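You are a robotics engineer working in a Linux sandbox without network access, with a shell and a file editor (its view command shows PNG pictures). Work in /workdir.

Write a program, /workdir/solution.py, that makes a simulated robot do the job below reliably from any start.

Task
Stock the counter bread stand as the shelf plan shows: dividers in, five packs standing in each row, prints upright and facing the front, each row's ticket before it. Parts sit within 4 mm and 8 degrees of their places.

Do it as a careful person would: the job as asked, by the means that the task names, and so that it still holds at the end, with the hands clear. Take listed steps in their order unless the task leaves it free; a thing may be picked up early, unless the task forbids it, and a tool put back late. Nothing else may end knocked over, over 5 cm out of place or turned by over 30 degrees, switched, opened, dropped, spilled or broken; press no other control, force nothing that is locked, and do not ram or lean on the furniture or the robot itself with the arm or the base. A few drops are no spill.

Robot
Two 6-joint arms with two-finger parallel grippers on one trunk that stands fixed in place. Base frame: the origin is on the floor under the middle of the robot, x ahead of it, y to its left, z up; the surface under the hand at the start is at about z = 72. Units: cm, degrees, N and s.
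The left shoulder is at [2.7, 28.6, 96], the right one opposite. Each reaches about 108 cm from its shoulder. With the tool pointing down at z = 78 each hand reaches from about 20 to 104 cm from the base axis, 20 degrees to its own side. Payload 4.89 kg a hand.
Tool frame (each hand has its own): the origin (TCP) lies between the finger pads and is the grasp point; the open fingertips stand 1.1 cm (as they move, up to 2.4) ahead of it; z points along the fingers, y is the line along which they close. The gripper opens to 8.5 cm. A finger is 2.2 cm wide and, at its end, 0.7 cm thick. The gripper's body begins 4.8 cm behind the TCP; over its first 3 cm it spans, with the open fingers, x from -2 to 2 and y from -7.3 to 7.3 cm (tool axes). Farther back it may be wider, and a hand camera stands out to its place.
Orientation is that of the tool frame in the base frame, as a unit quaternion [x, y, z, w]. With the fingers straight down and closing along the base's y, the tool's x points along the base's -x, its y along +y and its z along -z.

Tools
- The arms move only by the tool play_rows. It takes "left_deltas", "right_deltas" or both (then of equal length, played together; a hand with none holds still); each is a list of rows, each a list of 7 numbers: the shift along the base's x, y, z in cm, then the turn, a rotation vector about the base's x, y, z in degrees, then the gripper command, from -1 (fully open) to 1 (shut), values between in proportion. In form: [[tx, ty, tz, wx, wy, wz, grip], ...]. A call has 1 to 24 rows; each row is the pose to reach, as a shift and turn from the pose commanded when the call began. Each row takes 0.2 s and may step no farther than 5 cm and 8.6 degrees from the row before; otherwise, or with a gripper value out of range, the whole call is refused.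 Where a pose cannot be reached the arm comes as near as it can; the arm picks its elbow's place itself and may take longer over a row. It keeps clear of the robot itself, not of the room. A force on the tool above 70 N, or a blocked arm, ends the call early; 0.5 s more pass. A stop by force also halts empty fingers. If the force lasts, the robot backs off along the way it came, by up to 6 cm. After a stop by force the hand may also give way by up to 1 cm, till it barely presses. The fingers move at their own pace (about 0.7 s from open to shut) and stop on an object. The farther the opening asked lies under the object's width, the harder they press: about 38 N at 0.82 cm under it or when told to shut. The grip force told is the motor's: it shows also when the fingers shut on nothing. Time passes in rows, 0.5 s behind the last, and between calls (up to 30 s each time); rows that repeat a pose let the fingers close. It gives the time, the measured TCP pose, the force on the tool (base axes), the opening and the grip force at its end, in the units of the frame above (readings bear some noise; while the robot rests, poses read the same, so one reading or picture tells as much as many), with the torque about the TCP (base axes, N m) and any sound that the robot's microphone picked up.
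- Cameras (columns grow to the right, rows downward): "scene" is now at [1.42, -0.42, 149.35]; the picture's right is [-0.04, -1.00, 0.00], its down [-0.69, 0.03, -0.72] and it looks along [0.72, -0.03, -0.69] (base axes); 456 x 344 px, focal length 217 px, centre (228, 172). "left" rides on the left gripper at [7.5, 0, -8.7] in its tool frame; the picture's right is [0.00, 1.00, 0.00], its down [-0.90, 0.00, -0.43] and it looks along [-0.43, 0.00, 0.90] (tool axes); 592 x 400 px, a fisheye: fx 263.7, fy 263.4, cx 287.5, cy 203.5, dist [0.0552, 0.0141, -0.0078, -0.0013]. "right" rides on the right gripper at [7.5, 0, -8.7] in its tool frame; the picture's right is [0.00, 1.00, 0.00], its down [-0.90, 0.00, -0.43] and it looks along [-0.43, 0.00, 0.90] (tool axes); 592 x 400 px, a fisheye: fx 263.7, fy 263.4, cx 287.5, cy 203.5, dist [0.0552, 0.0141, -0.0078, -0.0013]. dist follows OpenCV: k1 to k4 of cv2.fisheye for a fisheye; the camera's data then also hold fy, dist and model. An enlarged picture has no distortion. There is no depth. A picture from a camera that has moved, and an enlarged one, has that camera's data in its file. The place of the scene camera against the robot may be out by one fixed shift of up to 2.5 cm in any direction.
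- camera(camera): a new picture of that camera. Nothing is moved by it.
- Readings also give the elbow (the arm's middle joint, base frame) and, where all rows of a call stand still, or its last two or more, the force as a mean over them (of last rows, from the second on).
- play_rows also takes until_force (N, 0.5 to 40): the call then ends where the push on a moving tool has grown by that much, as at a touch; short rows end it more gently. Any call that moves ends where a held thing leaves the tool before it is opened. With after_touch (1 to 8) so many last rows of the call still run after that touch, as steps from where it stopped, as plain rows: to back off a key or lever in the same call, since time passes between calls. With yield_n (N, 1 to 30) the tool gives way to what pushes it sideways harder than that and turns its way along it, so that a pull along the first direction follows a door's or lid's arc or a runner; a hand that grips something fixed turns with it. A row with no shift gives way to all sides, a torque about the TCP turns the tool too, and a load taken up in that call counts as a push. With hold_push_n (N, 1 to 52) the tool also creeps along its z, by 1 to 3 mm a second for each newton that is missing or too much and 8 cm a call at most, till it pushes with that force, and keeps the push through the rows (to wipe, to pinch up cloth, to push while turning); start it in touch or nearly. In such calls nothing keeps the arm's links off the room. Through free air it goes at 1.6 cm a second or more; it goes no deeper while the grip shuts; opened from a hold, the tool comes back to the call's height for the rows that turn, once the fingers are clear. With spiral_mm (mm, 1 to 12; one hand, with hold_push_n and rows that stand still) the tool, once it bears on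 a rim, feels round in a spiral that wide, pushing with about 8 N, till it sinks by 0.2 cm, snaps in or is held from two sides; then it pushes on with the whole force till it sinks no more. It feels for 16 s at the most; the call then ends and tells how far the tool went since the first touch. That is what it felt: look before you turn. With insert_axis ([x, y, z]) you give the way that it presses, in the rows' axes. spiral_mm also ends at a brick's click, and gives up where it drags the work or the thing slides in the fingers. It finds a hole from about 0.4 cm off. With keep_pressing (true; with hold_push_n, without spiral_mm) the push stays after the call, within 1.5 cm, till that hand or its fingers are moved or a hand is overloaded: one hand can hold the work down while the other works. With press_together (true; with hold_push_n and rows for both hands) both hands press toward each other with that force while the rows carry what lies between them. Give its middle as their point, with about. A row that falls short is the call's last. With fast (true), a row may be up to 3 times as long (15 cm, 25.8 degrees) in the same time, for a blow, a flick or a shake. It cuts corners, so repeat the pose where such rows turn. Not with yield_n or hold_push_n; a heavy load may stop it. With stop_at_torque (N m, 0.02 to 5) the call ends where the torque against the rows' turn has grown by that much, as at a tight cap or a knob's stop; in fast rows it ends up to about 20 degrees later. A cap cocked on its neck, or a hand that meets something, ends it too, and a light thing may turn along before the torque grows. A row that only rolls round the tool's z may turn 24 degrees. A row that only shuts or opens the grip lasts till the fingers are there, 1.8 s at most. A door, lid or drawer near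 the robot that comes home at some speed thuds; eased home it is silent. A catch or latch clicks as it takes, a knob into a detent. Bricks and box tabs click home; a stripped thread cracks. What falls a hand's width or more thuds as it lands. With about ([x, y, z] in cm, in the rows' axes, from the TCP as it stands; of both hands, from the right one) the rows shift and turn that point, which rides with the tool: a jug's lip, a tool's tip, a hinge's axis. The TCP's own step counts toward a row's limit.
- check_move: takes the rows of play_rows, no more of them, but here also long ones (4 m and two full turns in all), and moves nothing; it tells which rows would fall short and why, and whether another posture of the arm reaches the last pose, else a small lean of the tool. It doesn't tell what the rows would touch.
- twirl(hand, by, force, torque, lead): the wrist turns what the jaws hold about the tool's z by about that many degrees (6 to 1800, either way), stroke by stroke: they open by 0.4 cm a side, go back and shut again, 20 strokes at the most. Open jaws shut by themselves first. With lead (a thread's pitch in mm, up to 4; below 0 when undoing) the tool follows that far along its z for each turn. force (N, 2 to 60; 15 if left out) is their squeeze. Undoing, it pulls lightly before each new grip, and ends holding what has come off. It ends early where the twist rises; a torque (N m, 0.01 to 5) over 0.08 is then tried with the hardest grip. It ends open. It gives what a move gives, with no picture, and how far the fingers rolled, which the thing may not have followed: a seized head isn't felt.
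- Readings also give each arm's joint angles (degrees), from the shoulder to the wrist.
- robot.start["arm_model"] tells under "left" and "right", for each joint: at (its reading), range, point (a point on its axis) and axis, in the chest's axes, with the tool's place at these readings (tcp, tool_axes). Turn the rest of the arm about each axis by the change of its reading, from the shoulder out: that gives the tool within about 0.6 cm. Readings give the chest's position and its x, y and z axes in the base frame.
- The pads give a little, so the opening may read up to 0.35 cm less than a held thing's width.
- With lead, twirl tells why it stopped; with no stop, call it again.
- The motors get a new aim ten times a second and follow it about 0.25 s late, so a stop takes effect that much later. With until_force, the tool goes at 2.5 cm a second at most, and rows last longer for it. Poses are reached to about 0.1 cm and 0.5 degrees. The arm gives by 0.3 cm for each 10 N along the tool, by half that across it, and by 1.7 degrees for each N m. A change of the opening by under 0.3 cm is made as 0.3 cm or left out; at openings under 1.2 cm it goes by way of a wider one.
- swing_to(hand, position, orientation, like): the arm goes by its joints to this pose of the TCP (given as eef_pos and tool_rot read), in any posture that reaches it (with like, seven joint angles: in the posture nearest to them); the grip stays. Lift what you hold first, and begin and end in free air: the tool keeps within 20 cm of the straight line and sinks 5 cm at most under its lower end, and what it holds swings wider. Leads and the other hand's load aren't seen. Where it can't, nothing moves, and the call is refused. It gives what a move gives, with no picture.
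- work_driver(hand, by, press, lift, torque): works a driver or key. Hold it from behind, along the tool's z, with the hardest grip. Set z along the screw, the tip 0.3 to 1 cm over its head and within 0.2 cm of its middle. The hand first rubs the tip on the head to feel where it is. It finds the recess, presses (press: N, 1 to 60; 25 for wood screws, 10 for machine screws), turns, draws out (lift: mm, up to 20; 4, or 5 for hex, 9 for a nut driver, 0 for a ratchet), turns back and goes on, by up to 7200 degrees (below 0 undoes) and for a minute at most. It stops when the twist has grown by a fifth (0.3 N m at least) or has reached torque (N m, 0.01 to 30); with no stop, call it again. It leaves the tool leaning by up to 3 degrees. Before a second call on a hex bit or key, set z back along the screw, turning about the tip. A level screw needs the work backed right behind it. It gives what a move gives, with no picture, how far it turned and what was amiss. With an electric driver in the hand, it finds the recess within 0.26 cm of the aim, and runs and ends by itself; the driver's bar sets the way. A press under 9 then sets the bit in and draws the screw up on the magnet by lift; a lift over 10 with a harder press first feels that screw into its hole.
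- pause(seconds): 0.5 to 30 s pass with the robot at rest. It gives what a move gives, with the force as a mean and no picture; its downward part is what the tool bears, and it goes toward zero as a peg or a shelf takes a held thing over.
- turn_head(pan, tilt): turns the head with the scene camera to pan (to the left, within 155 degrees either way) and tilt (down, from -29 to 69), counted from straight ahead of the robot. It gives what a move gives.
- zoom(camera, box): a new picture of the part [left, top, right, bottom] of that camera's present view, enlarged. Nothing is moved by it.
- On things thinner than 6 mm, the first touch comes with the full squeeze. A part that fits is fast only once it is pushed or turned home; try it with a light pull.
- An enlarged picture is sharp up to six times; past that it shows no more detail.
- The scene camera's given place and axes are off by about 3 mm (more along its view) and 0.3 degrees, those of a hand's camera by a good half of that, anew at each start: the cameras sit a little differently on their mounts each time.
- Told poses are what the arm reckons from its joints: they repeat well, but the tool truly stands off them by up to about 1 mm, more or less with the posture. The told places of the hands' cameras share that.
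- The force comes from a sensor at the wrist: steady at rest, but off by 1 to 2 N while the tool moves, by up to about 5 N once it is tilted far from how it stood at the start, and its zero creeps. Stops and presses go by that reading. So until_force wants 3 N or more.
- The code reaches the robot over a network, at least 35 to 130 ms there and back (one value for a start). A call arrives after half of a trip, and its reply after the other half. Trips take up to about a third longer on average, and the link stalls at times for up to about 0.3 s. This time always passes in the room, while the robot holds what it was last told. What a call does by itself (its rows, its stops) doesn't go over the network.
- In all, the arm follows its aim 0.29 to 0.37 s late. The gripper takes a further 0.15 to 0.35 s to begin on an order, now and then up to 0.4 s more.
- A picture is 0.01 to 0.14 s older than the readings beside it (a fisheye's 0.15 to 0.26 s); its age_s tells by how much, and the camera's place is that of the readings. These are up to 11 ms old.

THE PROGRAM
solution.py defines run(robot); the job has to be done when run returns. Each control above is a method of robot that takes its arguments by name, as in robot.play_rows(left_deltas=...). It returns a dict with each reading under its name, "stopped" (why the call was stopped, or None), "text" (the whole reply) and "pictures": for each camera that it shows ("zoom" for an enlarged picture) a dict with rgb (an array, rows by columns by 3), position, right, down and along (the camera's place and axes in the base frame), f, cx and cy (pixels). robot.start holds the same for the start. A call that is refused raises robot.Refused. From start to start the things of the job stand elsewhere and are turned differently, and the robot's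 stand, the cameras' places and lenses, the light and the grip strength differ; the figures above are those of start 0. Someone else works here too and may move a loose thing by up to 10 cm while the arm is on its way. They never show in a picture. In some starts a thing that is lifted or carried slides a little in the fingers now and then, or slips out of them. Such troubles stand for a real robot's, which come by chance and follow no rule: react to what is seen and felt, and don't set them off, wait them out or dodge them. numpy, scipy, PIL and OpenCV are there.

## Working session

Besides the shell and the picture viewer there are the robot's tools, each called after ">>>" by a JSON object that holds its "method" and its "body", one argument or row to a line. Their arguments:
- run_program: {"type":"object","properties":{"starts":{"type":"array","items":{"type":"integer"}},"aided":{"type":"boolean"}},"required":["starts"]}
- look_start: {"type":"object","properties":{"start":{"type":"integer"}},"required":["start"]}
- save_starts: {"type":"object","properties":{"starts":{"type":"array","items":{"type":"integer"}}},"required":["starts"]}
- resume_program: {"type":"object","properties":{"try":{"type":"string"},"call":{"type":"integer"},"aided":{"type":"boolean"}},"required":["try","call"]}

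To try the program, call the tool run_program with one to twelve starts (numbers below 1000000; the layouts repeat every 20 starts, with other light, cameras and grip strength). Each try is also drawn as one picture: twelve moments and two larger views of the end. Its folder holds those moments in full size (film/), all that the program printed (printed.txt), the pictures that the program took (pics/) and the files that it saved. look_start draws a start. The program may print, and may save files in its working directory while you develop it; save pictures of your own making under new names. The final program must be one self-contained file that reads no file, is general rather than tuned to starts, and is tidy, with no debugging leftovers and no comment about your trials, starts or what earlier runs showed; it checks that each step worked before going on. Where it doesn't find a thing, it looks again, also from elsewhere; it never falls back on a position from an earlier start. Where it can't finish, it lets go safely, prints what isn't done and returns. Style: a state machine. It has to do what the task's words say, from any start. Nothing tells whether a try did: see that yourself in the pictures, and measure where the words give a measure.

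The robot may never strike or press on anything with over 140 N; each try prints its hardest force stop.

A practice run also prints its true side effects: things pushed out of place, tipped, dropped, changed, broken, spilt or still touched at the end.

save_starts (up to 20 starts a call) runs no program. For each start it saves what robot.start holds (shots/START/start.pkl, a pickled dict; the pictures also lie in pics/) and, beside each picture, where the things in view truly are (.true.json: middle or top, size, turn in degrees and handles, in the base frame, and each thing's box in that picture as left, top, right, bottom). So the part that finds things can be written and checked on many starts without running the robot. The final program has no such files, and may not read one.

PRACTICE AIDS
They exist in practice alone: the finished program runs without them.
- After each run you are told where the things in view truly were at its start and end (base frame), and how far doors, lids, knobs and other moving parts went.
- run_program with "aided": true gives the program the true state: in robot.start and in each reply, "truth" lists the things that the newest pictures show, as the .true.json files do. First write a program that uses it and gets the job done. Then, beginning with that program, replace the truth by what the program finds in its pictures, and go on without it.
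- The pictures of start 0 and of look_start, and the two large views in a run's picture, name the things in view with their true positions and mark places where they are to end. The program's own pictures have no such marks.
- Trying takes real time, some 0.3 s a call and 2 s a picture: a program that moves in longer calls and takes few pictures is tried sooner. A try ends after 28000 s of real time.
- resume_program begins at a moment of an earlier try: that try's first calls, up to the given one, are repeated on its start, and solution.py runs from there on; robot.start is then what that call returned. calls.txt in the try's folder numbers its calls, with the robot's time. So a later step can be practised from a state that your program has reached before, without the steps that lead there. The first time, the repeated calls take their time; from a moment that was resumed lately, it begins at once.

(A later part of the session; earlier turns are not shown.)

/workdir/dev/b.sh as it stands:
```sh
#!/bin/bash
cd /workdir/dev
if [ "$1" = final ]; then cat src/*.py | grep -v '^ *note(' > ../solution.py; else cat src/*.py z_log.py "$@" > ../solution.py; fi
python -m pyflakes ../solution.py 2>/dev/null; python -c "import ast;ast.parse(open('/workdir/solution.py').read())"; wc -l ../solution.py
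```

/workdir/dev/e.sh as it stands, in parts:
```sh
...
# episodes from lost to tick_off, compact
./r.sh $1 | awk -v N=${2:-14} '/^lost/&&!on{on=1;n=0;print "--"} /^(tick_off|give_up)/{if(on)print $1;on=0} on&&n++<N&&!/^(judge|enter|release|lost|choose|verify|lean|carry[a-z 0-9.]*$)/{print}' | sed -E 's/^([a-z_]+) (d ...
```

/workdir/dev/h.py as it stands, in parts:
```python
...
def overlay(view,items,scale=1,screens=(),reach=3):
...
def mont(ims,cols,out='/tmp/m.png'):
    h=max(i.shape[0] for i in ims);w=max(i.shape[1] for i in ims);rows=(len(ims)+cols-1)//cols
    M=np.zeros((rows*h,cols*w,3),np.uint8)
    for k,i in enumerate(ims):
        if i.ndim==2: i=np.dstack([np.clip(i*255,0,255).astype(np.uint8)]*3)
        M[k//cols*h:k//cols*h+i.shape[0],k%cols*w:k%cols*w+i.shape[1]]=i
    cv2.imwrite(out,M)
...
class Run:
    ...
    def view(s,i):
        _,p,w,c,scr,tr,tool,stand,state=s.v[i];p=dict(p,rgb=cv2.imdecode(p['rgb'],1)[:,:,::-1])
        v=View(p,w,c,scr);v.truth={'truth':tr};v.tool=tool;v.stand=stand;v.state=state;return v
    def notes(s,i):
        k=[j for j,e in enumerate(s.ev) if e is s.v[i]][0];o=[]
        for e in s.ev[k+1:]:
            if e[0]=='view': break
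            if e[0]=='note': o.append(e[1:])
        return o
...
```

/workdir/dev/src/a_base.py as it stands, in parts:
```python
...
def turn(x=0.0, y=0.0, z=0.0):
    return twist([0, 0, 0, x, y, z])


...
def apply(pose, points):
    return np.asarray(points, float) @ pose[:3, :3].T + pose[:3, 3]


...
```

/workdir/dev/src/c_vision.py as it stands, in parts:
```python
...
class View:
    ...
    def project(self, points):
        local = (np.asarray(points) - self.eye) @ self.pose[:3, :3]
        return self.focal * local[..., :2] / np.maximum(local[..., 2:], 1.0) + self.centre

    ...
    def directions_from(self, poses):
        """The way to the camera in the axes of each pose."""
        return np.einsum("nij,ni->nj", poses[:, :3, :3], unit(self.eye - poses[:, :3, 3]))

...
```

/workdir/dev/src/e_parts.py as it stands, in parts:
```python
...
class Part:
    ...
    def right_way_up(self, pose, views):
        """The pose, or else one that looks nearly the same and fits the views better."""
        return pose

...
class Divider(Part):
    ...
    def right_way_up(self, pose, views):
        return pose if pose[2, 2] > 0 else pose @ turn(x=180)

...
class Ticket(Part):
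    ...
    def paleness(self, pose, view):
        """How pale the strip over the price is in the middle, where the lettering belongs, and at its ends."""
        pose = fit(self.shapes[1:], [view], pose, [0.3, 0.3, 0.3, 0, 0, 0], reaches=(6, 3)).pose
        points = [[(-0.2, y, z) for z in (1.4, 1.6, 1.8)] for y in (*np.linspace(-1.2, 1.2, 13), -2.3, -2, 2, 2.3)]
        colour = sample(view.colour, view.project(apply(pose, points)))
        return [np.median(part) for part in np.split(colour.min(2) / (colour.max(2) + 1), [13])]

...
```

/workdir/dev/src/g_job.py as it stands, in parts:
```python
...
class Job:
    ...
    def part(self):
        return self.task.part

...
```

```bash
cd /workdir/dev; ./b.sh final; python k.py 054_start1 85 175; grep -h -E "DROP|END .* ticket" ../runs/054_start*/res.txt | cut -c1-60 | paste - - - - - - 
```

```text
1983 ../solution.py
054_start1 verify {v14 1.0 (2,-6,5) r-0,0 y0 e0.1 t0} tick_off inspect find 
approach@88 <leg left 3 2.8 0.0 0> {v16 1.0 (-22,-32,4) r-0,16 y-4 e0.1 t75} grasp <seize 0.0 3.46 5.9> carry 
lost@98 trace {v19 95.4 (5,12,4) r-2,-95 y3 e0.2 t176} 
approach@104 drag <drag inf 0 [-1.37 -2.67] 1.57> trace {v22 84.2 (5,12,4) r-3,-95 y3 e0.2 t176} 
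approach@118 drag <drag inf 0 [-1.38 -2.66] 1.52> trace {v25 85.4 (5,12,4) r-2,-96 y2 e0.2 t176} 
approach@132 drag <drag inf 0 [-1.41 -2.65] 1.55> trace {v28 87.3 (5,12,4) r-2,-94 y3 e0.2 t176} 
approach@146 give_up find 
approach@148 <leg right 2 1.75 0.0 0> {v30 1.0 (-16,29,4) r-0,16 y14 e0.0 t76} grasp <seize 0.0 3.46 5.9> carry align {v31 0.7 (8,-12,14) r0,6 y0 e0.1 t84} insert verify {v32 0.7 (8,-13,6) r0,-1 y0 e0.1 t91} lean {v33 0.8 (9,-13,6) r0,15 y1 e0.0 t77} tick_off 
approach@170 <leg right 8 3.05 0.0 0> {v34 1.0 (-11,30,4) r0,17 y13} grasp <seize 0.0 3.46 4.8>
   DROP 37.03 61.6	   DROP 14.3 58.59	   DROP 32.57 55.55	END soft roll ticket (2.5 -15.8 4.5 y1 t20)	END milk roll ticket (-12.3 0.1 3.0 y0 t0)	END bean roll ticket
   DROP 41.57 58.32	   DROP 8.22 47.47	   DROP 25.24 47.41	END soft roll ticket (-12.3 12.5 3.0 y1 t0)	END milk roll ticket (-12.3 -0.1 3.0 y0 t0)	END bean roll ticket
   DROP 37.32 60.62	   DROP 30.83 48.17	   DROP 11.07 45.26	END soft roll ticket (-12.2 12.6 3.0 y0 t0)	END milk roll ticket (-4.1 -11.4 4.6 y-1 t10)	END bean roll ticket
   DROP 49.78 56.71	   DROP 10.07 47.49	   DROP 21.5 45.02	END soft roll ticket (-12.1 12.8 3.0 y0 t0)	END milk roll ticket (-12.2 0.1 3.0 y0 t0)	END bean roll ticket
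   DROP 7.95 57.69	   DROP 46.19 46.26	   DROP 6.51 42.11	END soft roll ticket (-12.3 12.6 3.0 y0 t0)	END milk roll ticket (-12.3 0.0 3.0 y0 t0)	END bean roll ticket
   DROP 57.9 67.28	   DROP 9.55 63.06	   DROP 32.09 57.27	END soft roll ticket (-10.2 1.5 3.4 y90 t90)	END milk roll ticket (-12.2 0.0 3.0 y0 t0)	END bean roll ticket
   DROP 54.69 67.09	   DROP 9.54 58.08	   DROP 52.26 62.26	END soft roll ticket (-12.4 12.5 3.0 y0 t0)	END milk roll ticket (-12.3 -0.0 3.0 y0 t0)	END bean roll ticket
   DROP 15.23 68.35	   DROP 20.26 50.15	   DROP 18.46 62.02	END soft roll ticket (-12.3 12.7 3.0 y0 t0)	END milk roll ticket (18.9 16.9 0.2 y-35 t90)	END bean roll ticket
   DROP 13.63 61.95	   DROP 35.56 61.6	   DROP 41.35 51.93	END soft roll ticket (-12.2 12.7 3.0 y0 t0)	END milk roll ticket (2.7 -11.1 4.6 y4 t9)	END bean roll ticket
   DROP 6.34 53.34	   DROP 16.56 44.73	   DROP 31.74 43.29	END soft roll ticket (-12.2 12.6 3.0 y0 t0)	END milk roll ticket (13.8 -17.9 2.8 y79 t90)	END bean roll ticket
   DROP 40.6 57.44	   DROP 32.17 47.34	   DROP 39.22 44.44	END soft roll ticket (-4.0 -12.3 4.4 y4 t29)	END milk roll ticket (0.0 -10.0 4.6 y3 t4)	END bean roll ticket
   DROP 20.1 63.33	   DROP 38.54 49.06	   DROP 17.28 48.82	END soft roll ticket (-12.1 12.7 3.0 y0 t0)	END milk roll ticket (-4.8 -1.2 5.2 y-92 t90)	END bean roll ticket
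```

```bash
cd /workdir/dev; for s in 0 1 3 4 5 6 8 9 10 11 12 14; do echo -n "s$s: "; grep -E "^(lost|give_up)" ../runs/054_start$s/res.txt | awk '{printf "%s %s%s@%s | ", $1, substr($2,1,1), substr($3,1,1), $6}' | cut -c1-330; echo; done | grep .; python - <<'E'
import cv2,numpy as np
ims=[]
for s in (0,1,3,4,5,6,8,9,10,11,12,14):
    im=cv2.imread(f'/workdir/runs/054_start{s}/end.png');im=cv2.resize(im,(450,300),interpolation=cv2.INTER_AREA);cv2.putText(im,str(s),(4,18),0,.6,(0,0,255),2);ims.append(im)
cv2.imwrite('/tmp/m.png',np.vstack([np.hstack(ims[i:i+3]) for i in range(0,12,3)]))
E
```

```text
s0: lost gp@159 | lost gt@454 | lost gt@584 | lost gt@703 | lost gt@741 | lost gt@798 | give_up gt@849 | lost bt@866 | lost pt@906 | give_up pt@1198 | 
s1: lost gp@98 | give_up gp@146 | lost bp@411 | lost bp@494 | lost gt@636 | lost bt@771 | lost pt@912 | 
s3: lost gt@597 | lost bt@683 | lost pt@752 | 
s4: lost gt@489 | lost bt@541 | give_up bt@633 | lost pt@651 | give_up pt@775 | 
s5: lost gt@443 | lost bt@497 | give_up bt@1288 | lost pt@1300 | 
s6: lost gp@156 | lost pp@283 | lost gt@466 | lost gt@479 | lost bt@512 | give_up bt@785 | lost pt@797 | 
s8: lost gt@429 | give_up gt@793 | lost bt@805 | give_up bt@1041 | lost pt@1053 | lost pp@1115 | lost pp@1132 | give_up pp@1350 | 
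s9: lost gt@439 | lost bt@524 | give_up bt@988 | lost pt@1000 | give_up pt@1041 | 
s10: lost gt@446 | lost bt@486 | give_up bt@735 | lost pt@747 | 
s11: lost gp@91 | lost pp@278 | lost gt@456 | lost gt@498 | lost bt@571 | lost pt@633 | 
s12: lost gt@426 | lost bt@468 | lost pt@531 | 
s14: lost gt@440 | give_up gt@852 | lost bt@867 | lost pt@924 | 
```

View /tmp/m.png

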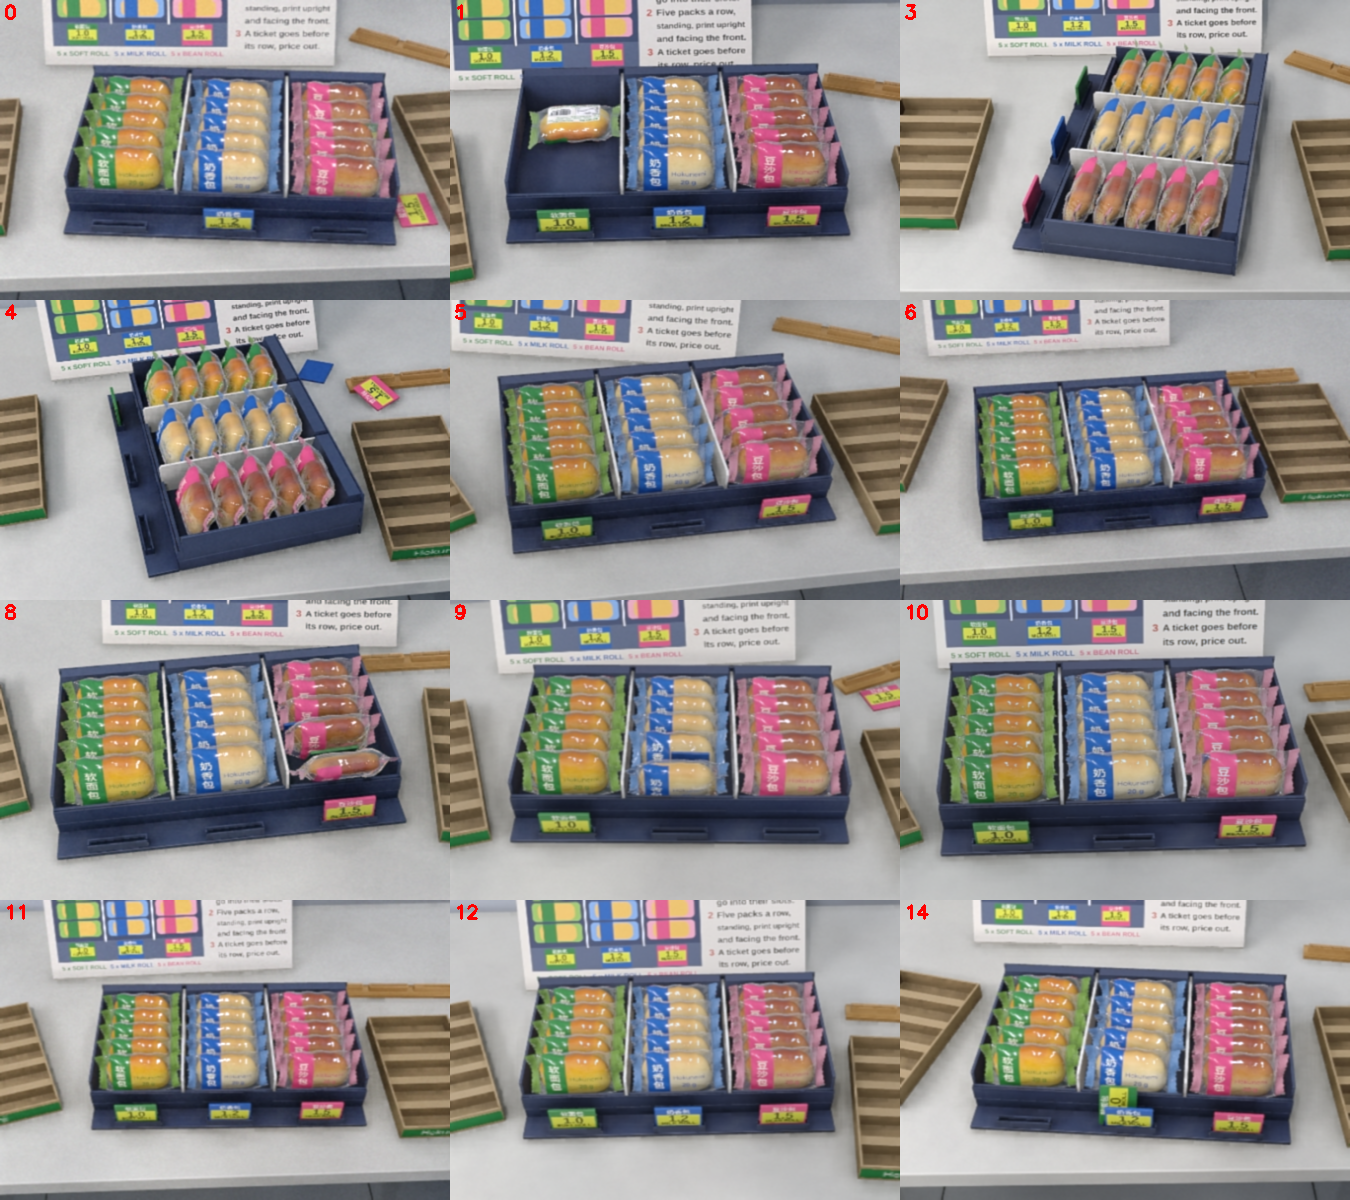

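```bash
cd /workdir/runs; for s in 0 1 6 11; do echo "s$s"; grep -B3 -E "^lost" 054_start$s/res.txt | grep -E "^carry|STOP|DROP|^lost|THUD" | sed -E 's/stopped in row/row/; s/the held thing left the tool/LEFT/; s/ hand//; s/ t [0-9.]+//' | cut -c1-150 | awk '/^lost/{print;next}{printf "%s ;", $0}'| tr -s ' '; done; cd ../dev; python k.py 054_start4 541 780 | cut -c1-900; python k.py 054_start9 1000 1045
```

```text
s0
carry green pack 5 call 157 ; STOP call 159 row 6 (right): LEFT; ([81.24, -29.11, 89.99], [0.5, 0.1, 0.3]) TRUE [ 7.43 -28.68 4.2 ] y4 t129 h[71.3, 81.0] ;lost green pack 5 call 159
carry green ticket 17 call 450 ; DROP 37.03 61.6 ;lost green ticket 17 call 454
carry green ticket 17 call 583 ;lost green ticket 17 call 584
 STOP call 700 row 8 (right): the force on the tool changed ([77.56, -21.54, 80.49], [1.6, -1.9, -0.3]) ;carry green ticket 17 call 702 ;lost green ticket 17 call 703
carry green ticket 17 call 740 ;lost green ticket 17 call 741
carry green ticket 17 call 797 ;lost green ticket 17 call 798
carry blue ticket 17 call 862 ; THUD call 864 ; DROP 14.3 58.59 ;lost blue ticket 17 call 866
carry pink ticket 18 call 902 ; DROP 32.57 55.55 ;lost pink ticket 18 call 906
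s1
carry green pack 2 call 96 ; STOP call 98 row 19 (left): LEFT; ([91.94, 10.37, 88.59], [0.6, -0.1, 1.0]) TRUE [-16.6 -32.35 3.7 ] y-3 t75 h[72.0, 79.4] ;lost green pack 2 call 98
carry blue pack 11 call 409 ; STOP call 411 row 8 (left): LEFT; ([81.13, 28.14, 89.99], [-0.1, 0.4, 0.8]) TRUE [-0.05 44.5 4.3 ] y14 t15 h[73.6, 79.1] ; THUD call 411 ;lost blue pack 11 call 411
 STOP call 491 row 1 (right): LEFT; ([68.52, 2.7, 102.15], [0.6, 2.1, 1.3]) TRUE [-15.11 -3.95 3.9 ] y179 t97 h[71.9, 79.8] ; THUD call 491 ;carry blue pack 11 call 493 ;lost blue pack 11 call 494
carry green ticket 12 call 632 ; DROP 41.57 58.32 ;lost green ticket 12 call 636
carry blue ticket 13 call 767 ; THUD call 769 ; DROP 8.22 47.47 ;lost blue ticket 13 call 771
carry pink ticket 14 call 908 ; THUD call 910 ; DROP 25.24 47.41 ;lost pink ticket 14 call 912
s6
carry green pack 5 call 155 ; STOP call 156 row 6 (right): LEFT; ([78.22, -38.64, 80.93], [0.7, 0.0, 0.0]) TRUE [ 5.45 -28.01 4.9 ] y-2 t91 h[72.4, 81.4] ;lost green pack 5 call 156
carry pink pack 10 call 281 ; STOP call 283 row 6 (left): LEFT; ([85.58, 16.27, 90.02], [-0.5, -0.3, -0.7]) TRUE [ 8.73 -12.37 5.7 ] y0 t72 h[74.0, 81.4] ;lost pink pack 10 call 283
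carry green ticket 17 call 462 ; DROP 6.34 53.34 ;lost green ticket 17 call 466
carry green ticket 17 call 478 ; STOP call 479 row 6 (right): LEFT; ([92.78, -40.48, 80.65], [0.7, 0.6, -0.4]) TRUE [ 19.87 -29.99 3. ] y2 t0 h[72.8, 77.2] ;lost green ticket 17 call 479
carry blue ticket 18 call 508 ; DROP 16.56 44.73 ;lost blue ticket 18 call 512
carry pink ticket 18 call 793 ; DROP 31.74 43.29 ;lost pink ticket 18 call 797
s11
carry green pack 2 call 90 ; STOP call 91 row 6 (right): LEFT; ([57.5, -33.97, 80.74], [0.1, 0.3, 0.2]) TRUE [-12.58 -29.76 4.9 ] y1 t88 h[72.3, 81.4] ;lost green pack 2 call 91
carry pink pack 10 call 277 ; STOP call 278 row 6 (left): LEFT; ([77.63, 30.89, 80.95], [0.0, 0.1, 0.0]) TRUE [ 8.71 -12.49 5.7 ] y0 t74 h[74.0, 81.4] ;lost pink pack 10 call 278
carry green ticket 17 call 452 ; DROP 49.78 56.71 ;lost green ticket 17 call 456
 STOP call 498 row 9 (left): LEFT; ([58.98, 8.25, 86.6], [0.1, 0.4, -0.2]) TRUE [-19. 20.96 0.7 ] y166 t98 h[72.2, 73.2] ; THUD call 498 ;lost green ticket 17 call 498
carry blue ticket 18 call 567 ; THUD call 569 ; DROP 10.07 47.49 ;lost blue ticket 18 call 571
carry pink ticket 19 call 629 ; DROP 21.5 45.02 ;lost pink ticket 19 call 633
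054_start4 
lost@541 trace {v101 17.4 (21,19,0) r2,-87 y-33 e0.0 t90} {v105 35.6 (21,19,0) r-4,-91 y147 e0.2 t90} {v108 47.4 (21,19,0) r-3,-94 y147 e0.1 t90} 
approach@563 drag <drag inf 0 [-1.75 2.44] 0.62> trace {v110 1.5 (12,2,2) r-1,167 y-97} {v113 48.6 (18,18,0) r3,-86 y-33 e0.1 t90} 
approach@585 <leg right 26 13.04 0.0 1.33> grasp <seize 0.9 5.59 19.0> carry carry carry carry carry carry carry carry carry carry carry carry carry carry carry carry carry carry carry give_up find 
approach@641 <leg right 0 1.09 0.0 0> {v115 1.0 (33,12,3) r-0,-0 y84} grasp <seize 0.0 0.41 37.1> carry <THUD call> <DROP 18.46> 
lost@651 trace {v118 48.9 (24,9,1) r-10,100 y-156} 
approach@657 <leg right 32 13.04 0.0 0.0> grasp <seize 0.8 4.13 0.0> trace {v121 46.3 (25,9,1) r-11,99 y-156} 
approach@673 drag <drag 12.95 0.0 [-2.52 -1.63] 0.74> trace {v124 40.1 (25,9,1) r-11,101 y-156} 
approach@687 <leg right 33 13.08 0.0 0.0> grasp <seize 0.98 4.13 0.0> trace {v127 45.1 (25,9,1) r-10,101 y-156} 
approach@703 drag <drag 13.69 19.67 [-2.67 1.36] 0.78> trace {v130 45.9 (25,9,1) r-11,102 y-156} 
approach@717 drag <drag 13.79 20.0 [-2.68 1.34] 0.82> trace {v133 46.7 (25,9,1) r-11,100 y-156} 
approach@731 drag <drag 13.27 17.0 [-2.99 -0.18] 0.66> trace {v136 45.0 (25,9,1) r-11,101 y-156} 
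approach@745 drag <drag 13.87 20.67 [-2.67 1.36] 0.79> trace {v139 47.1 (25,9,1) r-11,101 y-156} 
approach@759 <leg right 18 13.7 0.0 21.67> grasp <seize 0.58 5.59 18.8> carry check_offer {v142 11.8 (-3,-10,31) r-4,-147 y-45} give_up inspect <disturbed []>
054_start9 
lost@1000 trace {v275 49.4 (15,-27,0) r-1,89 y18} {v279 53.9 (15,-28,0) r-1,88 y19} {v282 63.9 (15,-27,0) r-1,88 y18} 
approach@1025 <leg right 18 9.61 0.0 0.0> grasp <seize 0.43 5.62 18.2> carry check_offer {v285 7.6 (-5,10,31) r-5,-145 y-117} give_up inspect <disturbed []>
```

```bash
cd /workdir/dev; grep -A14 "^approach blue ticket 18 call 585" ../runs/054_start4/res.txt | cut -c1-200; cat > t96.py <<'E'
exec(open('/workdir/dev/h.py').read())
ims=[]
for r,idx in (('054_start4',(139,142)),('054_start9',(282,285))):
    R=Run(r)
    for i in idx:
        name,share,P=[x[1] for x in R.notes(i) if x[0]=='part'][0];part=Ticket(name.split()[0]);V=[R.view(j) for j in(i-2,i-1,i)]
        Q=part.right_way_up(P,V)
        print(r,i,round(share),Q[:3,3],Q[:3,2],np.round([float(v.directions_from(P[None])[0,0]) for v in V],2),[[np.round(part.paleness(w,v),2).tolist() for w in (Q,Q@turn(x=180))] for v in V if v.directions_from(P[None])[0,0]<0].__repr__()[:0], [np.round([part.paleness(w,v)[0] for w in (Q,Q@turn(x=180))],2) for v in V])
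        for v in V:
            im=overlay(v,[(s,Q) for s in part.shapes[1:]],3);c=(v.project(Q[:3,3])*3).astype(int);t=(v.project(apply(Q,(0,0,2.6)))*3).astype(int);cv2.circle(im,tuple(t.tolist()),5,(0,255,0),-1)
            ims.append(im[max(c[1]-130,0):c[1]+130,max(c[0]-130,0):c[0]+130])
    if r.endswith('4'):
        for n in (592,593,594,595): print(n,{k:v for k,v in R.calls[n].items() if 'reach' in k or k in('stopped','right_eef_pos')})
mont(ims,3)
E
python t96.py
```

```text
approach blue ticket 18 call 585 t 1378.3
   leg right 26 13.04 0.0 1.33 1
grasp blue ticket 18 call 587 t 1390.7
   STOP call 590 stopped in row 5 (right hand): the force on the tool changed ([98.84, -15.89, 74.08], [0.3, 1.2, 1.2]) 
   STOP call 591 stopped in row 4 (right hand): the force on the tool changed ([98.84, -15.87, 74.08], [0.4, 1.0, 1.8]) 
   seize 0.9 5.59 19.0 [1.6 0.2 2.5]
carry blue ticket 18 call 593 t 1403.6
carry blue ticket 18 call 597 t 1417.5
carry blue ticket 18 call 599 t 1420.6
carry blue ticket 18 call 601 t 1423.7
carry blue ticket 18 call 603 t 1426.7
carry blue ticket 18 call 605 t 1430.0
carry blue ticket 18 call 607 t 1433.2
carry blue ticket 18 call 609 t 1436.3
carry blue ticket 18 call 611 t 1439.3
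054_start4 139 47 [ 90.98 -23.44  73.31] [-0.49  0.85 -0.19] [-0.74 -0.92 -0.75]  [array([0.36, 0.21], dtype=float32), array([0.34, 0.18], dtype=float32), array([0.43, 0.29], dtype=float32)]
054_start4 142 12 [ 67.92   0.56 102.79] [-0.2  -0.52  0.83] [0.87 0.04 0.08]  [array([0.2 , 0.17], dtype=float32), array([0.23, 0.12], dtype=float32), array([0.26, 0.24], dtype=float32)]
592 {'stopped': None, 'right_eef_pos': [98.83, -15.9, 74.23]}
593 {'stopped': None, 'right_eef_pos': [98.87, -15.93, 74.38]}
594 {'stopped': None, 'right_eef_pos': [98.81, -15.94, 77.24]}
595 {'stopped': None, 'right_eef_pos': [85.35, -9.84, 95.0]}
054_start9 282 64 [ 83.01 -38.96  72.19] [0.98 0.18 0.04] [-0.97 -0.98 -0.97]  [array([0.36, 0.22], dtype=float32), array([0.37, 0.21], dtype=float32), array([0.37, 0.24], dtype=float32)]
054_start9 285 8 [ 68.03   0.65 103.17] [-0.19 -0.56  0.8 ] [0.87 0.05 0.1 ]  [array([0.24, 0.21], dtype=float32), array([0.25, 0.16], dtype=float32), array([0.32, 0.28], dtype=float32)]
```

View /tmp/m.png

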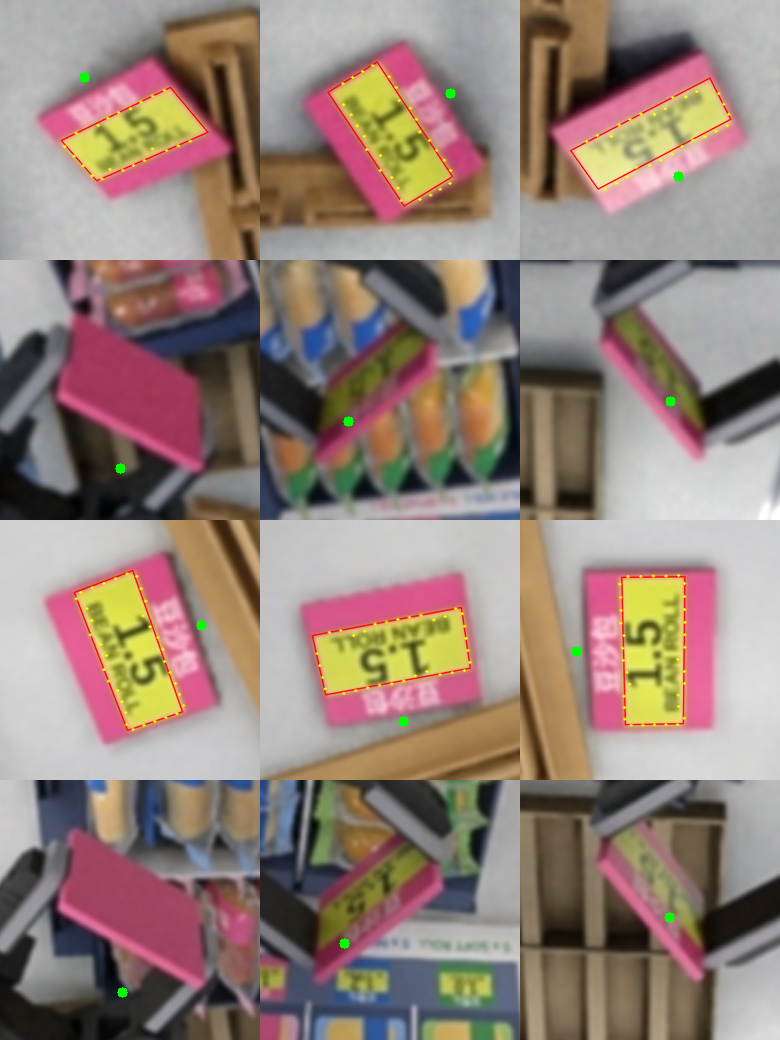

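```bash
cd /workdir/dev; sed -n '/^class View/,$p' src/c_vision.py
```

```text
class View:
    """An undistorted picture, its camera's pose, and the boxes (pose, low, high) that hide things in it."""

    def __init__(self, picture, white, correction, screens=()):
        self.pose = frame(picture["right"], picture["along"], picture["position"]) @ correction
        self.focal, self.centre = picture["f"], np.array([picture["cx"], picture["cy"]]) - 0.5
        self.colour = blurred(picture["rgb"] / white, 0.8)
        self.size = np.array(self.colour.shape[1::-1])
        self.screens = list(screens)
        self.tints, self.masks = {}, {}

    @property
    def eye(self):
        return self.pose[:3, 3]

    def project(self, points):
        local = (np.asarray(points) - self.eye) @ self.pose[:3, :3]
        return self.focal * local[..., :2] / np.maximum(local[..., 2:], 1.0) + self.centre

    def project_each(self, poses, points):
        """The pixels of a thing's points, in one row for each of its poses."""
        local = (inverse(self.pose)[:3] @ poses).astype(np.float32)
        points = local[..., :3] @ points.T.astype(np.float32) + local[..., 3:]
        return self.focal * (points[:, :2] / points[:, 2:]).transpose(0, 2, 1) + self.centre

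    def directions_from(self, poses):
        """The way to the camera in the axes of each pose."""
        return np.einsum("nij,ni->nj", poses[:, :3, :3], unit(self.eye - poses[:, :3, 3]))

    def onto(self, pixels, height):
        """Where the rays through the pixels meet a level plane."""
        rays = (np.asarray(pixels) - self.centre) / self.focal @ self.pose[:3, :2].T + self.pose[:3, 2]
        return self.eye + rays * (height - self.eye[2]) / np.minimum(rays[..., 2:], -1e-3)

    def shows(self, points, screens=()):
        pixels = self.project(points)
        shown = np.all((pixels > 3) & (pixels < self.size - 4), axis=1) & ((points - self.eye) @ self.pose[:3, 2] > 1)
        for pose, low, high in [*self.screens, *screens]:
            eye = apply(inverse(pose), self.eye)
            shares = (np.array([low, high]) - eye)[:, None] / (apply(inverse(pose), points) - eye + 1e-9)
            entry, leave = shares.min(0).max(1), shares.max(0).min(1)
            shown &= (entry > np.minimum(leave, 1)) | (leave < 0)
        return shown

    def unhidden(self):
        """A picture that is white where no screen hides the counter."""
        grid = np.stack(np.meshgrid(*(np.arange(2, size, 4) for size in self.size)), axis=-1)
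        shown = self.shows(self.onto(grid, TABLE_Z + 3).reshape(-1, 3)).reshape(grid.shape[:2])
        return cv2.resize(shown.astype(np.float32), self.size.tolist())

    def tint(self, paint):
        if paint not in self.tints:
            self.tints[paint] = tint(paint, self.colour)
        return self.tints[paint]

    def mask(self, paint):
        if paint not in self.masks:
            self.masks[paint] = np.clip(5 * self.tint(paint) - 2.5, 0, 1)
        return self.masks[paint]

    def painted(self, paint, points):
        """The share of the points that look painted."""
        return float(sample(self.mask(paint), self.project(points)[None]).mean())

    def draw(self, shape, pose):
        """The shape as a small black and white picture, and the pixel at its top left."""
        pixels = np.clip(self.project(apply(pose, shape.starts)), -self.size, 2 * self.size)
        corner = np.clip(pixels.min(0), 0, self.size).astype(int) - 6
        canvas = np.zeros((np.clip(pixels.max(0), 0, self.size).astype(int) + 7 - corner)[::-1], np.uint8)
        for index in np.flatnonzero(shape.facing(apply(inverse(pose), self.eye))):
            cv2.fillConvexPoly(canvas, (16 * (pixels[shape.owners == index] - corner)).astype(np.int32), 1, shift=4)
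        return canvas, corner

    def cover(self, things):
        """Which pixels lie on or next to the things, each a shape and its pose."""
        canvas = np.zeros(self.size[::-1], np.uint8)
        for drawn, corner in itertools.starmap(self.draw, things):
            canvas |= cv2.warpAffine(drawn, np.column_stack([np.eye(2), corner]), self.size.tolist())
        return cv2.dilate(canvas, np.ones((15, 15))) > 0

    def spots(self, paint, height, cell):
        """Places on the counter, one to a cell of that size, where the paint shows at that height."""
        points = self.onto(np.argwhere(self.mask(paint)[::2, ::2] > 0.5)[:, ::-1] * 2, height)
        points = points[on_counter(points)]
        points = points[self.shows(points)]
        _, cells, counts = np.unique(np.round(points[:, :2] / cell), axis=0, return_inverse=True, return_counts=True)
        return [points[cells.ravel() == index].mean(0) for index in np.argsort(-counts) if counts[index] >= 5]


def on_counter(points):
    return (np.abs(points[..., 0] - 80) < 42) & (np.abs(points[..., 1]) < 80)


def blurred(image, blur):
    return cv2.GaussianBlur(image.astype(np.float32), (0, 0), blur)


def ramp(values, none, full):
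    return np.clip((values - none) / (full - none), 0, 1)


def sample(image, pixels):
    return cv2.remap(image, pixels.astype(np.float32), None, cv2.INTER_LINEAR, borderMode=cv2.BORDER_REPLICATE)


class Outline:
    """Points on a shape's visible outline, each paired with the nearest edge of its paint in a view."""

    def __init__(self, shape, pose, view, reach, screens=()):
        starts, ends = shape.contour(apply(inverse(pose), view.eye))
        runs = view.project(apply(pose, ends)) - view.project(apply(pose, starts))
        counts = np.clip(np.round(np.linalg.norm(runs, axis=1) / 4), shape.points, 60).astype(int)
        edge = np.repeat(np.arange(len(counts)), counts)
        shares = (np.arange(len(edge)) - (np.cumsum(counts) - counts)[edge] + 0.5) / counts[edge]
        points = starts[edge] + shares[:, None] * (ends - starts)[edge]
        normals = unit(runs[edge, ::-1] * [-1, 1])
        pixels = view.project(apply(pose, points))
        canvas, corner = view.draw(shape, pose)
        beside = np.clip(np.round(pixels + 2.2 * normals - corner), 0, np.array(canvas.shape[::-1]) - 1).astype(int)
        kept = view.shows(apply(pose, points), screens) & (canvas[beside[:, 1], beside[:, 0]] == 0)
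        self.view, self.count = view, int(kept.sum())
        points, pixels, normals = points[kept], pixels[kept], normals[kept]
        offsets = self.edge_offsets(shape.paint, pixels, normals, reach) if self.count else np.zeros(0)
        found = np.isfinite(offsets)
        self.points, self.normals = points[found], normals[found]
        self.edges = pixels[found] + offsets[found, None] * self.normals

    def edge_offsets(self, paint, pixels, normals, reach):
        """How far out the paint ends at each pixel, or NaN."""
        steps = np.arange(-reach - 2, reach + 3)
        lines = pixels[:, None] + steps[:, None] * normals[:, None]
        colour, painted = sample(self.view.colour, lines), sample(self.view.tint(paint), lines)
        contrast = np.linalg.norm(colour[:, 2:] - colour[:, :-2], axis=2)
        drop = painted[:, :-4] - painted[:, 4:]
        before, peak, after = contrast[:, :-2], contrast[:, 1:-1], contrast[:, 2:]
        merit = np.where((drop > 0.3) & (peak >= before) & (peak > after) & (peak > 0.03),
                         drop * np.sqrt(peak) / (1 + (steps[2:-2] / reach) ** 2), 0)
        best = np.arange(len(merit)), merit.argmax(1)
        between = 0.5 * (before - after)[best] / np.minimum((before - 2 * peak + after)[best], -1e-6)
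        return np.where(merit[best] > 0, steps[2:-2][best[1]] + between, np.nan)

    def misses(self, pose):
        return np.sum((self.view.project(apply(pose, self.points)) - self.edges) * self.normals, axis=1)


Fit = collections.namedtuple("Fit", "pose share")
FAR = (24, 12, 6, 4)    # how many pixels away the rounds of a fit look for edges when the guess is rough


def fit(shapes, views, guess, spread, screens=(), reaches=(12, 8, 5, 3), hinge=0.0):
    """Lays a shape's outline on the edges in the views, and tells what share of it was found.

    spread says how far the guess may be off along and about its levelled axes, which lie at the hinge's height."""
    pivot = levelled(guess @ shift(z=hinge))
    rest, spread, offset = inverse(pivot) @ guess, np.maximum(spread, 1e-3), np.zeros(6)

    def misses(vector):
        return np.concatenate([outline.misses(pivot @ twist(vector) @ rest) for outline in outlines])

    for reach in reaches:
        outlines = [Outline(shape, pivot @ twist(offset) @ rest, view, reach, screens)
                    for shape in shapes for view in views]
        for _ in range(3):
            miss = misses(offset)
            slopes = np.column_stack([(misses(offset + 0.01 * axis) - miss) / 0.01 for axis in np.eye(6)])
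            weighted = slopes.T / ((reach / 3) ** 2 + miss ** 2) / 4
            offset -= np.linalg.solve(weighted @ slopes + np.diag(spread ** -2), weighted @ miss + offset / spread ** 2)
    found = np.sum(1 / (1 + (1.5 * misses(offset) / reaches[-1]) ** 4))
    return Fit(pivot @ twist(offset) @ rest, found / (sum(outline.count for outline in outlines) + 3))


def slide(shape, view, guess, radius):
    """Shifts a guess sideways, by up to the radius, to where the shape best covers its paint."""
    drawn, corner = view.draw(shape, guess)
    if drawn.sum() < 12:
        return Fit(guess, 0.0)
    rim = cv2.dilate(drawn, np.ones((9, 9), np.uint8)) - drawn
    stencil = (drawn / drawn.sum() - 0.7 * rim / max(rim.sum(), 1)).astype(np.float32)
    middle = apply(guess, shape.middles.mean(0))
    reach = int(radius * view.focal / np.linalg.norm(middle - view.eye)) + 1
    area = cv2.warpAffine(view.mask(shape.paint), np.column_stack([np.eye(2), reach - corner]),
                          (drawn.shape[1] + 2 * reach, drawn.shape[0] + 2 * reach), flags=cv2.INTER_NEAREST)
    _, cover, _, where = cv2.minMaxLoc(cv2.matchTemplate(area, stencil, cv2.TM_CCORR))
    moved = view.onto(view.project(middle) + where - reach, middle[2])
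    return Fit(shift(*(moved - middle)) @ guess, cover)


def best_first(fits):
    return sorted(fits, key=lambda found: -found.share)


def search(shapes, view, guesses, radius, spread, tries=12, plausible=lambda pose: True):
    """Fits the shapes from the most promising guesses; the best fit comes first."""
    chosen = []
    for pose, cover in best_first(slide(shapes[0], view, guess, radius) for guess in guesses):
        if cover < 0.25 or len(chosen) == tries:
            break
        if plausible(pose) and not any(near(pose, other, 1.0, 5) for other in chosen):
            chosen.append(pose)
    fits = (fit(shapes, [view], pose, spread) for pose in chosen)
    return best_first(found for found in fits if plausible(found.pose))


def headed_all_ways(spots, posture, step):
    """Guesses that put the origin of a posture at each spot."""
    return [shift(*spot) @ turn(z=angle) @ posture for spot in spots for angle in range(0, 360, step)]


# ---------------------------------------------------------------- finding a part in any posture

class Skin:
    """The paints of a part on all its sides, as shapes."""

    def __init__(self, *shapes):
        self.shapes = shapes

    def evidence(self, view, known, blur):
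        """For each shape, the log odds that a pixel shows its paint and not just anything in the view.

        Pixels that are hidden, or that a known part (skin, pose) accounts for, tell nothing."""
        tones = np.log(view.colour + 0.05) @ np.array([[1, 0, 0], [-1, 1, 1], [0, -1, 0]], np.float32)
        cell = np.array([0.03, 0.03, 0.1])
        cells = tuple(np.clip(tones / cell + 40, 0, 79).astype(int).transpose(2, 0, 1))
        counts = np.zeros((80, 80, 80))
        np.add.at(counts, cells, 1)
        usual = ndimage.gaussian_filter(counts, 1)[cells] / counts.sum() / cell.prod()
        shown, odds = view.unhidden(), []
        for paint in (shape.paint for shape in self.shapes):
            tone, spread = np.array(TONES[paint], np.float32)
            likely = sum(share * np.exp(-0.5 * np.sum(((tones - tone * (faded, faded, 1)) / spread) ** 2, axis=2))
                         for faded, share in ((1, 0.65), (0.7, 0.25), (0.45, 0.1))) / (2.5 * spread).prod()
            taken = view.cover((shape, pose) for skin, pose in known for shape in skin.shapes if shape.paint == paint)
            odds.append(shown * np.minimum(np.log(0.2 + 0.8 * likely / usual), np.where(taken, 0, 3.5)))
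        return [blurred(image, blur) for image in odds]

    def likeness(self, views, evidence, poses):
        """The evidence for each pose, added up over the visible area. Film shows only where it is edge-on."""
        total = np.zeros(len(poses))
        for view, images in zip(views, evidence):
            sight = view.directions_from(poses)
            for shape, image in zip(self.shapes, images):
                seen = sight @ shape.areas.T
                if shape.paint == "film":
                    seen = 0.35 * np.linalg.norm(shape.areas, axis=1) - np.abs(seen)
                total += np.sum(sample(image, view.project_each(poses, shape.middles)) * np.maximum(seen, 0), axis=1)
        return total / len(views)


class BlankSkin(Skin):
    """A white plate. Its outline is all that tells it from the white counter, so each of its sides has to show."""

    def __init__(self, half):
        super().__init__(Shape("white", cuboid(-half, half)))
        corners = half * [(-1, 0, -1), (1, 0, -1), (1, 0, 1), (-1, 0, 1)]
        self.rim = np.linspace(corners, np.roll(corners, -1, 0), 12, axis=1)[:, 1:-1].reshape(-1, 3)
        self.inside = half * [(x, 0, z) for x in np.linspace(-0.9, 0.9, 8) for z in (-0.55, 0.55)]

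    def evidence(self, view, known, blur):
        """How far from white each pixel is, and on sharp edges of white things the way to their inside."""
        level, around = blurred(view.colour.min(2), 0.7), np.ones((7, 7))
        slopes = np.dstack(np.gradient(level)[::-1])
        slope = np.linalg.norm(slopes, axis=2)
        edge = (ramp(cv2.morphologyEx(slope, cv2.MORPH_TOPHAT, around), 0.006, 0.012)
                * ramp(cv2.dilate(level, around), 0.62, 0.87) * slope / (cv2.dilate(slope, around) + 1e-6))
        white = ramp(np.ptp(view.colour, axis=2) / (level + 0.01), 0.24, 0.12) * ramp(level, 0.4, 0.6)
        shown, free = view.unhidden(), ~view.cover((self.shapes[0], pose) for skin, pose in known if skin is self)
        return (blurred(shown * (1 - white * free), blur),
                blurred(unit(slopes) * (shown * edge * free)[..., None] * np.hypot(blur, 1.5) / 2, blur))

    def likeness(self, views, evidence, poses):
        sides = stains = 0
        for view, (stained, edges) in zip(views, evidence):
            pixels = view.project_each(poses, self.rim)
            inward = unit(pixels[:, ::10] - pixels[:, 9::10])[..., ::-1] * [1, -1]
            facing = np.clip(view.directions_from(poses)[:, 1:2] / 0.4, -1, 1)
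            sides += np.sum(sample(edges, pixels).reshape(-1, 4, 10, 2).mean(2) * inward, axis=2) * facing / len(views)
            stains += sample(stained, view.project_each(poses, self.inside)).mean(1) / len(views)
        flat = ramp(poses[:, 2, 3] - TABLE_Z, 1.3, 0.3)
        return 100 * np.prod((np.maximum(sides, 0) + 0.05) ** [0.3, 0.2, 0.3, 0.2], axis=1) - 30 * stains + 3 * flat


def locate(skin, views, guesses, known=()):
    """The pose that the views speak for most, bred from the guesses; it is none of the known ones."""
    def rated(poses):
        places = poses[:, :3, 3]
        free = np.all([np.linalg.norm(places - pose[:3, 3], axis=1) > 3 for _, pose in known], axis=0)
        sunk = np.maximum(TABLE_Z - 0.2 - places[:, 2] - np.min(poses[:, 2, :3] @ surface.T, axis=1), 0)
        return np.where(free, skin.likeness(views, evidence, poses) - 20 * sunk, -100)

    chance, poses = np.random.default_rng(0), np.array(guesses)
    surface = np.concatenate([shape.middles for shape in skin.shapes])
    steps = [0.6] * 3 + [55 / np.linalg.norm(np.cross(surface, axis), axis=1).max() for axis in np.eye(3)]
    for blur, stride, kept, brood in ((7, 1.0, 500, 12), (4, 0.6, 150, 16), (2.5, 0.3, 30, 30), (1.6, 0.1, 6, 100)):
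        evidence = [skin.evidence(view, known, blur) for view in views]
        poses = poses[np.argsort(-rated(poses))]
        _, firsts = np.unique(np.round(poses[:, :3, [1, 3]] / (stride, 3 * stride)), axis=0, return_index=True)
        poses = poses[np.sort(firsts)[:kept]]
        for _ in range(7):
            changes = [np.eye(4), turn(x=180), turn(y=180), turn(z=180),
                       *map(twist, chance.normal(0, stride, (brood - 4, 6)) * steps)]
            offspring = poses[:, None] @ np.array(changes)
            scores = rated(offspring.reshape(-1, 4, 4)).reshape(len(poses), -1)
            poses = offspring[np.arange(len(poses)), scores.argmax(1)]
    return Fit(poses[scores.max(1).argmax()], scores.max())


def woodwork(views, spot):
    """Points in the low cartons and racks round a spot."""
    tops = filled(shift(*spot[:2], TABLE_Z + 2.2), (-13, -13, -0.1), (13, 13, 0.1))
    votes = 0
    for view in views:
        wooden = cv2.morphologyEx(view.tint("wood"), cv2.MORPH_CLOSE, np.ones((9, 9), np.uint8))
        votes += np.where(sample(wooden, view.project(tops)[None])[0] > 0.3, 1, -1) * view.shows(tops)
    return np.concatenate([tops[votes > 0] - depth * UP for depth in (0, 0.5, 1, 1.5, 2)])


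def strewn(spot, radius, count=30000):
    """Poses in all postures round a spot."""
    chance, poses = np.random.default_rng(0), np.tile(np.eye(4), (count, 1, 1))
    poses[:, :3, :3] = Rotation.from_quat(chance.normal(size=(count, 4))).as_matrix()
    poses[:, :2, 3] = spot[:2] + chance.normal(0, radius / 2, (count, 2))
    poses[:, 2, 3] = spot[2] + chance.uniform(-3, 6, count)
    return poses
```

```bash
cd /workdir/dev; python k.py '054_start*' | grep -o -E "^054_start[0-9]+|<leg [a-z]+ [0-9]+ [^>]*> grasp <seize[^>]*> carry check_offer.*" | sed -E 's/ align.*//; s/<seize [0-9.]+ ([0-9.]+) [0-9.]+>/[\1]/g; s/<leg ([lr])[a-z]+ ([0-9]+)[^>]*> grasp/\1\2/; s/carry check_offer/CO/g' | cut -c1-230; python - <<'E'
import pickle
exec(open('/workdir/dev/h.py').read())
R=Run('054_start4')
for n in (596,597,598,599): print(n,{k:v for k,v in R.calls[n].items() if 'reach' in k or k in('stopped','right_eef_pos','right_joint angles')})
E
```

```text
054_start0
054_start1
l25 [6.53] CO {v88 19.4 (-16,2,29) r-8,-10 y-22 e0.7 t94} CO {v91 17.5 (-16,3,30) r-5,3 y-17 e0.3 t84} take_over [3.46] <THUD call> carry 
r22 [6.47] CO {v103 15.5 (-16,3,30) r-0,-14 y32 e0.5 t98} take_over [3.27] check_offer {v106 17.2 (-16,3,30) r0,-14 y34 e0.4 t99} take_over [3.46] carry
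r23 [5.64] CO {v138 19.4 (-16,3,30) r-0,179 y46 e0.2 t179} CO {v141 24.5 (-16,3,30) r0,178 y46 e0.2 t2} take_over [0.4] carry
r16 [5.61] CO {v167 11.7 (-16,3,30) r0,177 y-135 e0.1 t0} take_over [0.4] carry
r36 [4.39] CO {v188 0.0 (6,16,35) r-34,76 y-63} take_over [5.61] carry
054_start10
054_start11
r25 [5.6] CO {v95 18.4 (-3,5,30) r-0,178 y46 e0.3 t0} take_over [0.4] carry
r25 [5.6] CO {v104 20.2 (-3,5,30) r-0,179 y46 e0.2 t180} CO {v107 19.5 (-3,5,30) r-1,175 y46 e0.1 t18} take_over [0.4] carry
054_start12
r25 [5.6] CO {v97 11.9 (-8,-1,30) r0,178 y47 e0.1 t180} CO {v100 12.1 (-9,-1,30) r-1,173 y48 e0.1 t21} take_over [0.4] carry
054_start14
054_start3
r36 [4.39] CO {v112 10.8 (3,-14,30) r-0,176 y145 e0.3 t180} CO {v115 0.0 (-15,6,36) r-10,54 y46} take_over [5.64] carry
r34 [4.73] CO {v153 19.7 (3,-13,30) r-1,165 y140} take_over [0.41] carry
054_start4
r18 [5.59] CO {v142 11.8 (-3,-10,31) r-4,-147 y-45} give_up inspect <disturbed []> finish END divider (1.9 6.4 4.9 y0 t0) (1.8 -6.3 4.9 y0 t0)
054_start5
r24 [5.6] CO {v88 18.8 (-2,16,30) r-0,177 y45 e0.2 t20} take_over [0.41] carry
r25 [5.6] CO {v400 18.2 (-2,16,30) r-0,179 y45} CO {v403 19.9 (-2,16,30) r-0,177 y45} take_over [0.41] carry
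054_start6
r18 [5.64] CO {v230 22.3 (-4,11,30) r0,174 y-137} take_over [0.44] carry
054_start8
r18 [5.6] CO {v345 20.0 (-3,-1,30) r-0,-180 y-137} take_over [0.4] carry
054_start9
r18 [5.62] CO {v98 18.7 (-5,9,30) r-0,-180 y-127 e0.2 t1} take_over [0.39] carry
r18 [5.62] CO {v285 7.6 (-5,10,31) r-5,-145 y-117} give_up inspect <disturbed []> finish END divider (1.9 6.3 4.9 y0 t0) (1.9 -6.4 4.9 y0 t0)
596 {'stopped': None, 'right_eef_pos': [67.27, -1.73, 101.68], 'right_joint angles': [14.2, 61.3, 0.0, 90.5, 272.7, 63.9, -157.1]}
597 {'stopped': None, 'right_eef_pos': [67.29, -1.5, 101.75], 'right_joint angles': [14.4, 61.3, 0.0, 90.2, 272.7, 64.1, -158.5], 'right hand out of reach, approached as far as the arm can': 'row 1 (row 1: joint 4 at its end (1 is at the shoulder); short by 0.7 cm and 6.0 degrees)'}
598 {'stopped': None, 'right_eef_pos': [67.29, -1.51, 104.77], 'right_joint angles': [14.4, 57.8, 0.0, 91.5, 270.5, 64.1, -158.5]}
599 {'stopped': None, 'right_eef_pos': [67.0, -1.36, 103.4], 'right_joint angles': [14.5, 60.0, 0.0, 90.1, 272.8, 63.9, -161.3], 'right hand out of reach, approached as far as the arm can': 'row 2 (row 2: joint 4 at its end (1 is at the shoulder); short by 1.4 cm and 3.0 degrees)'}
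```

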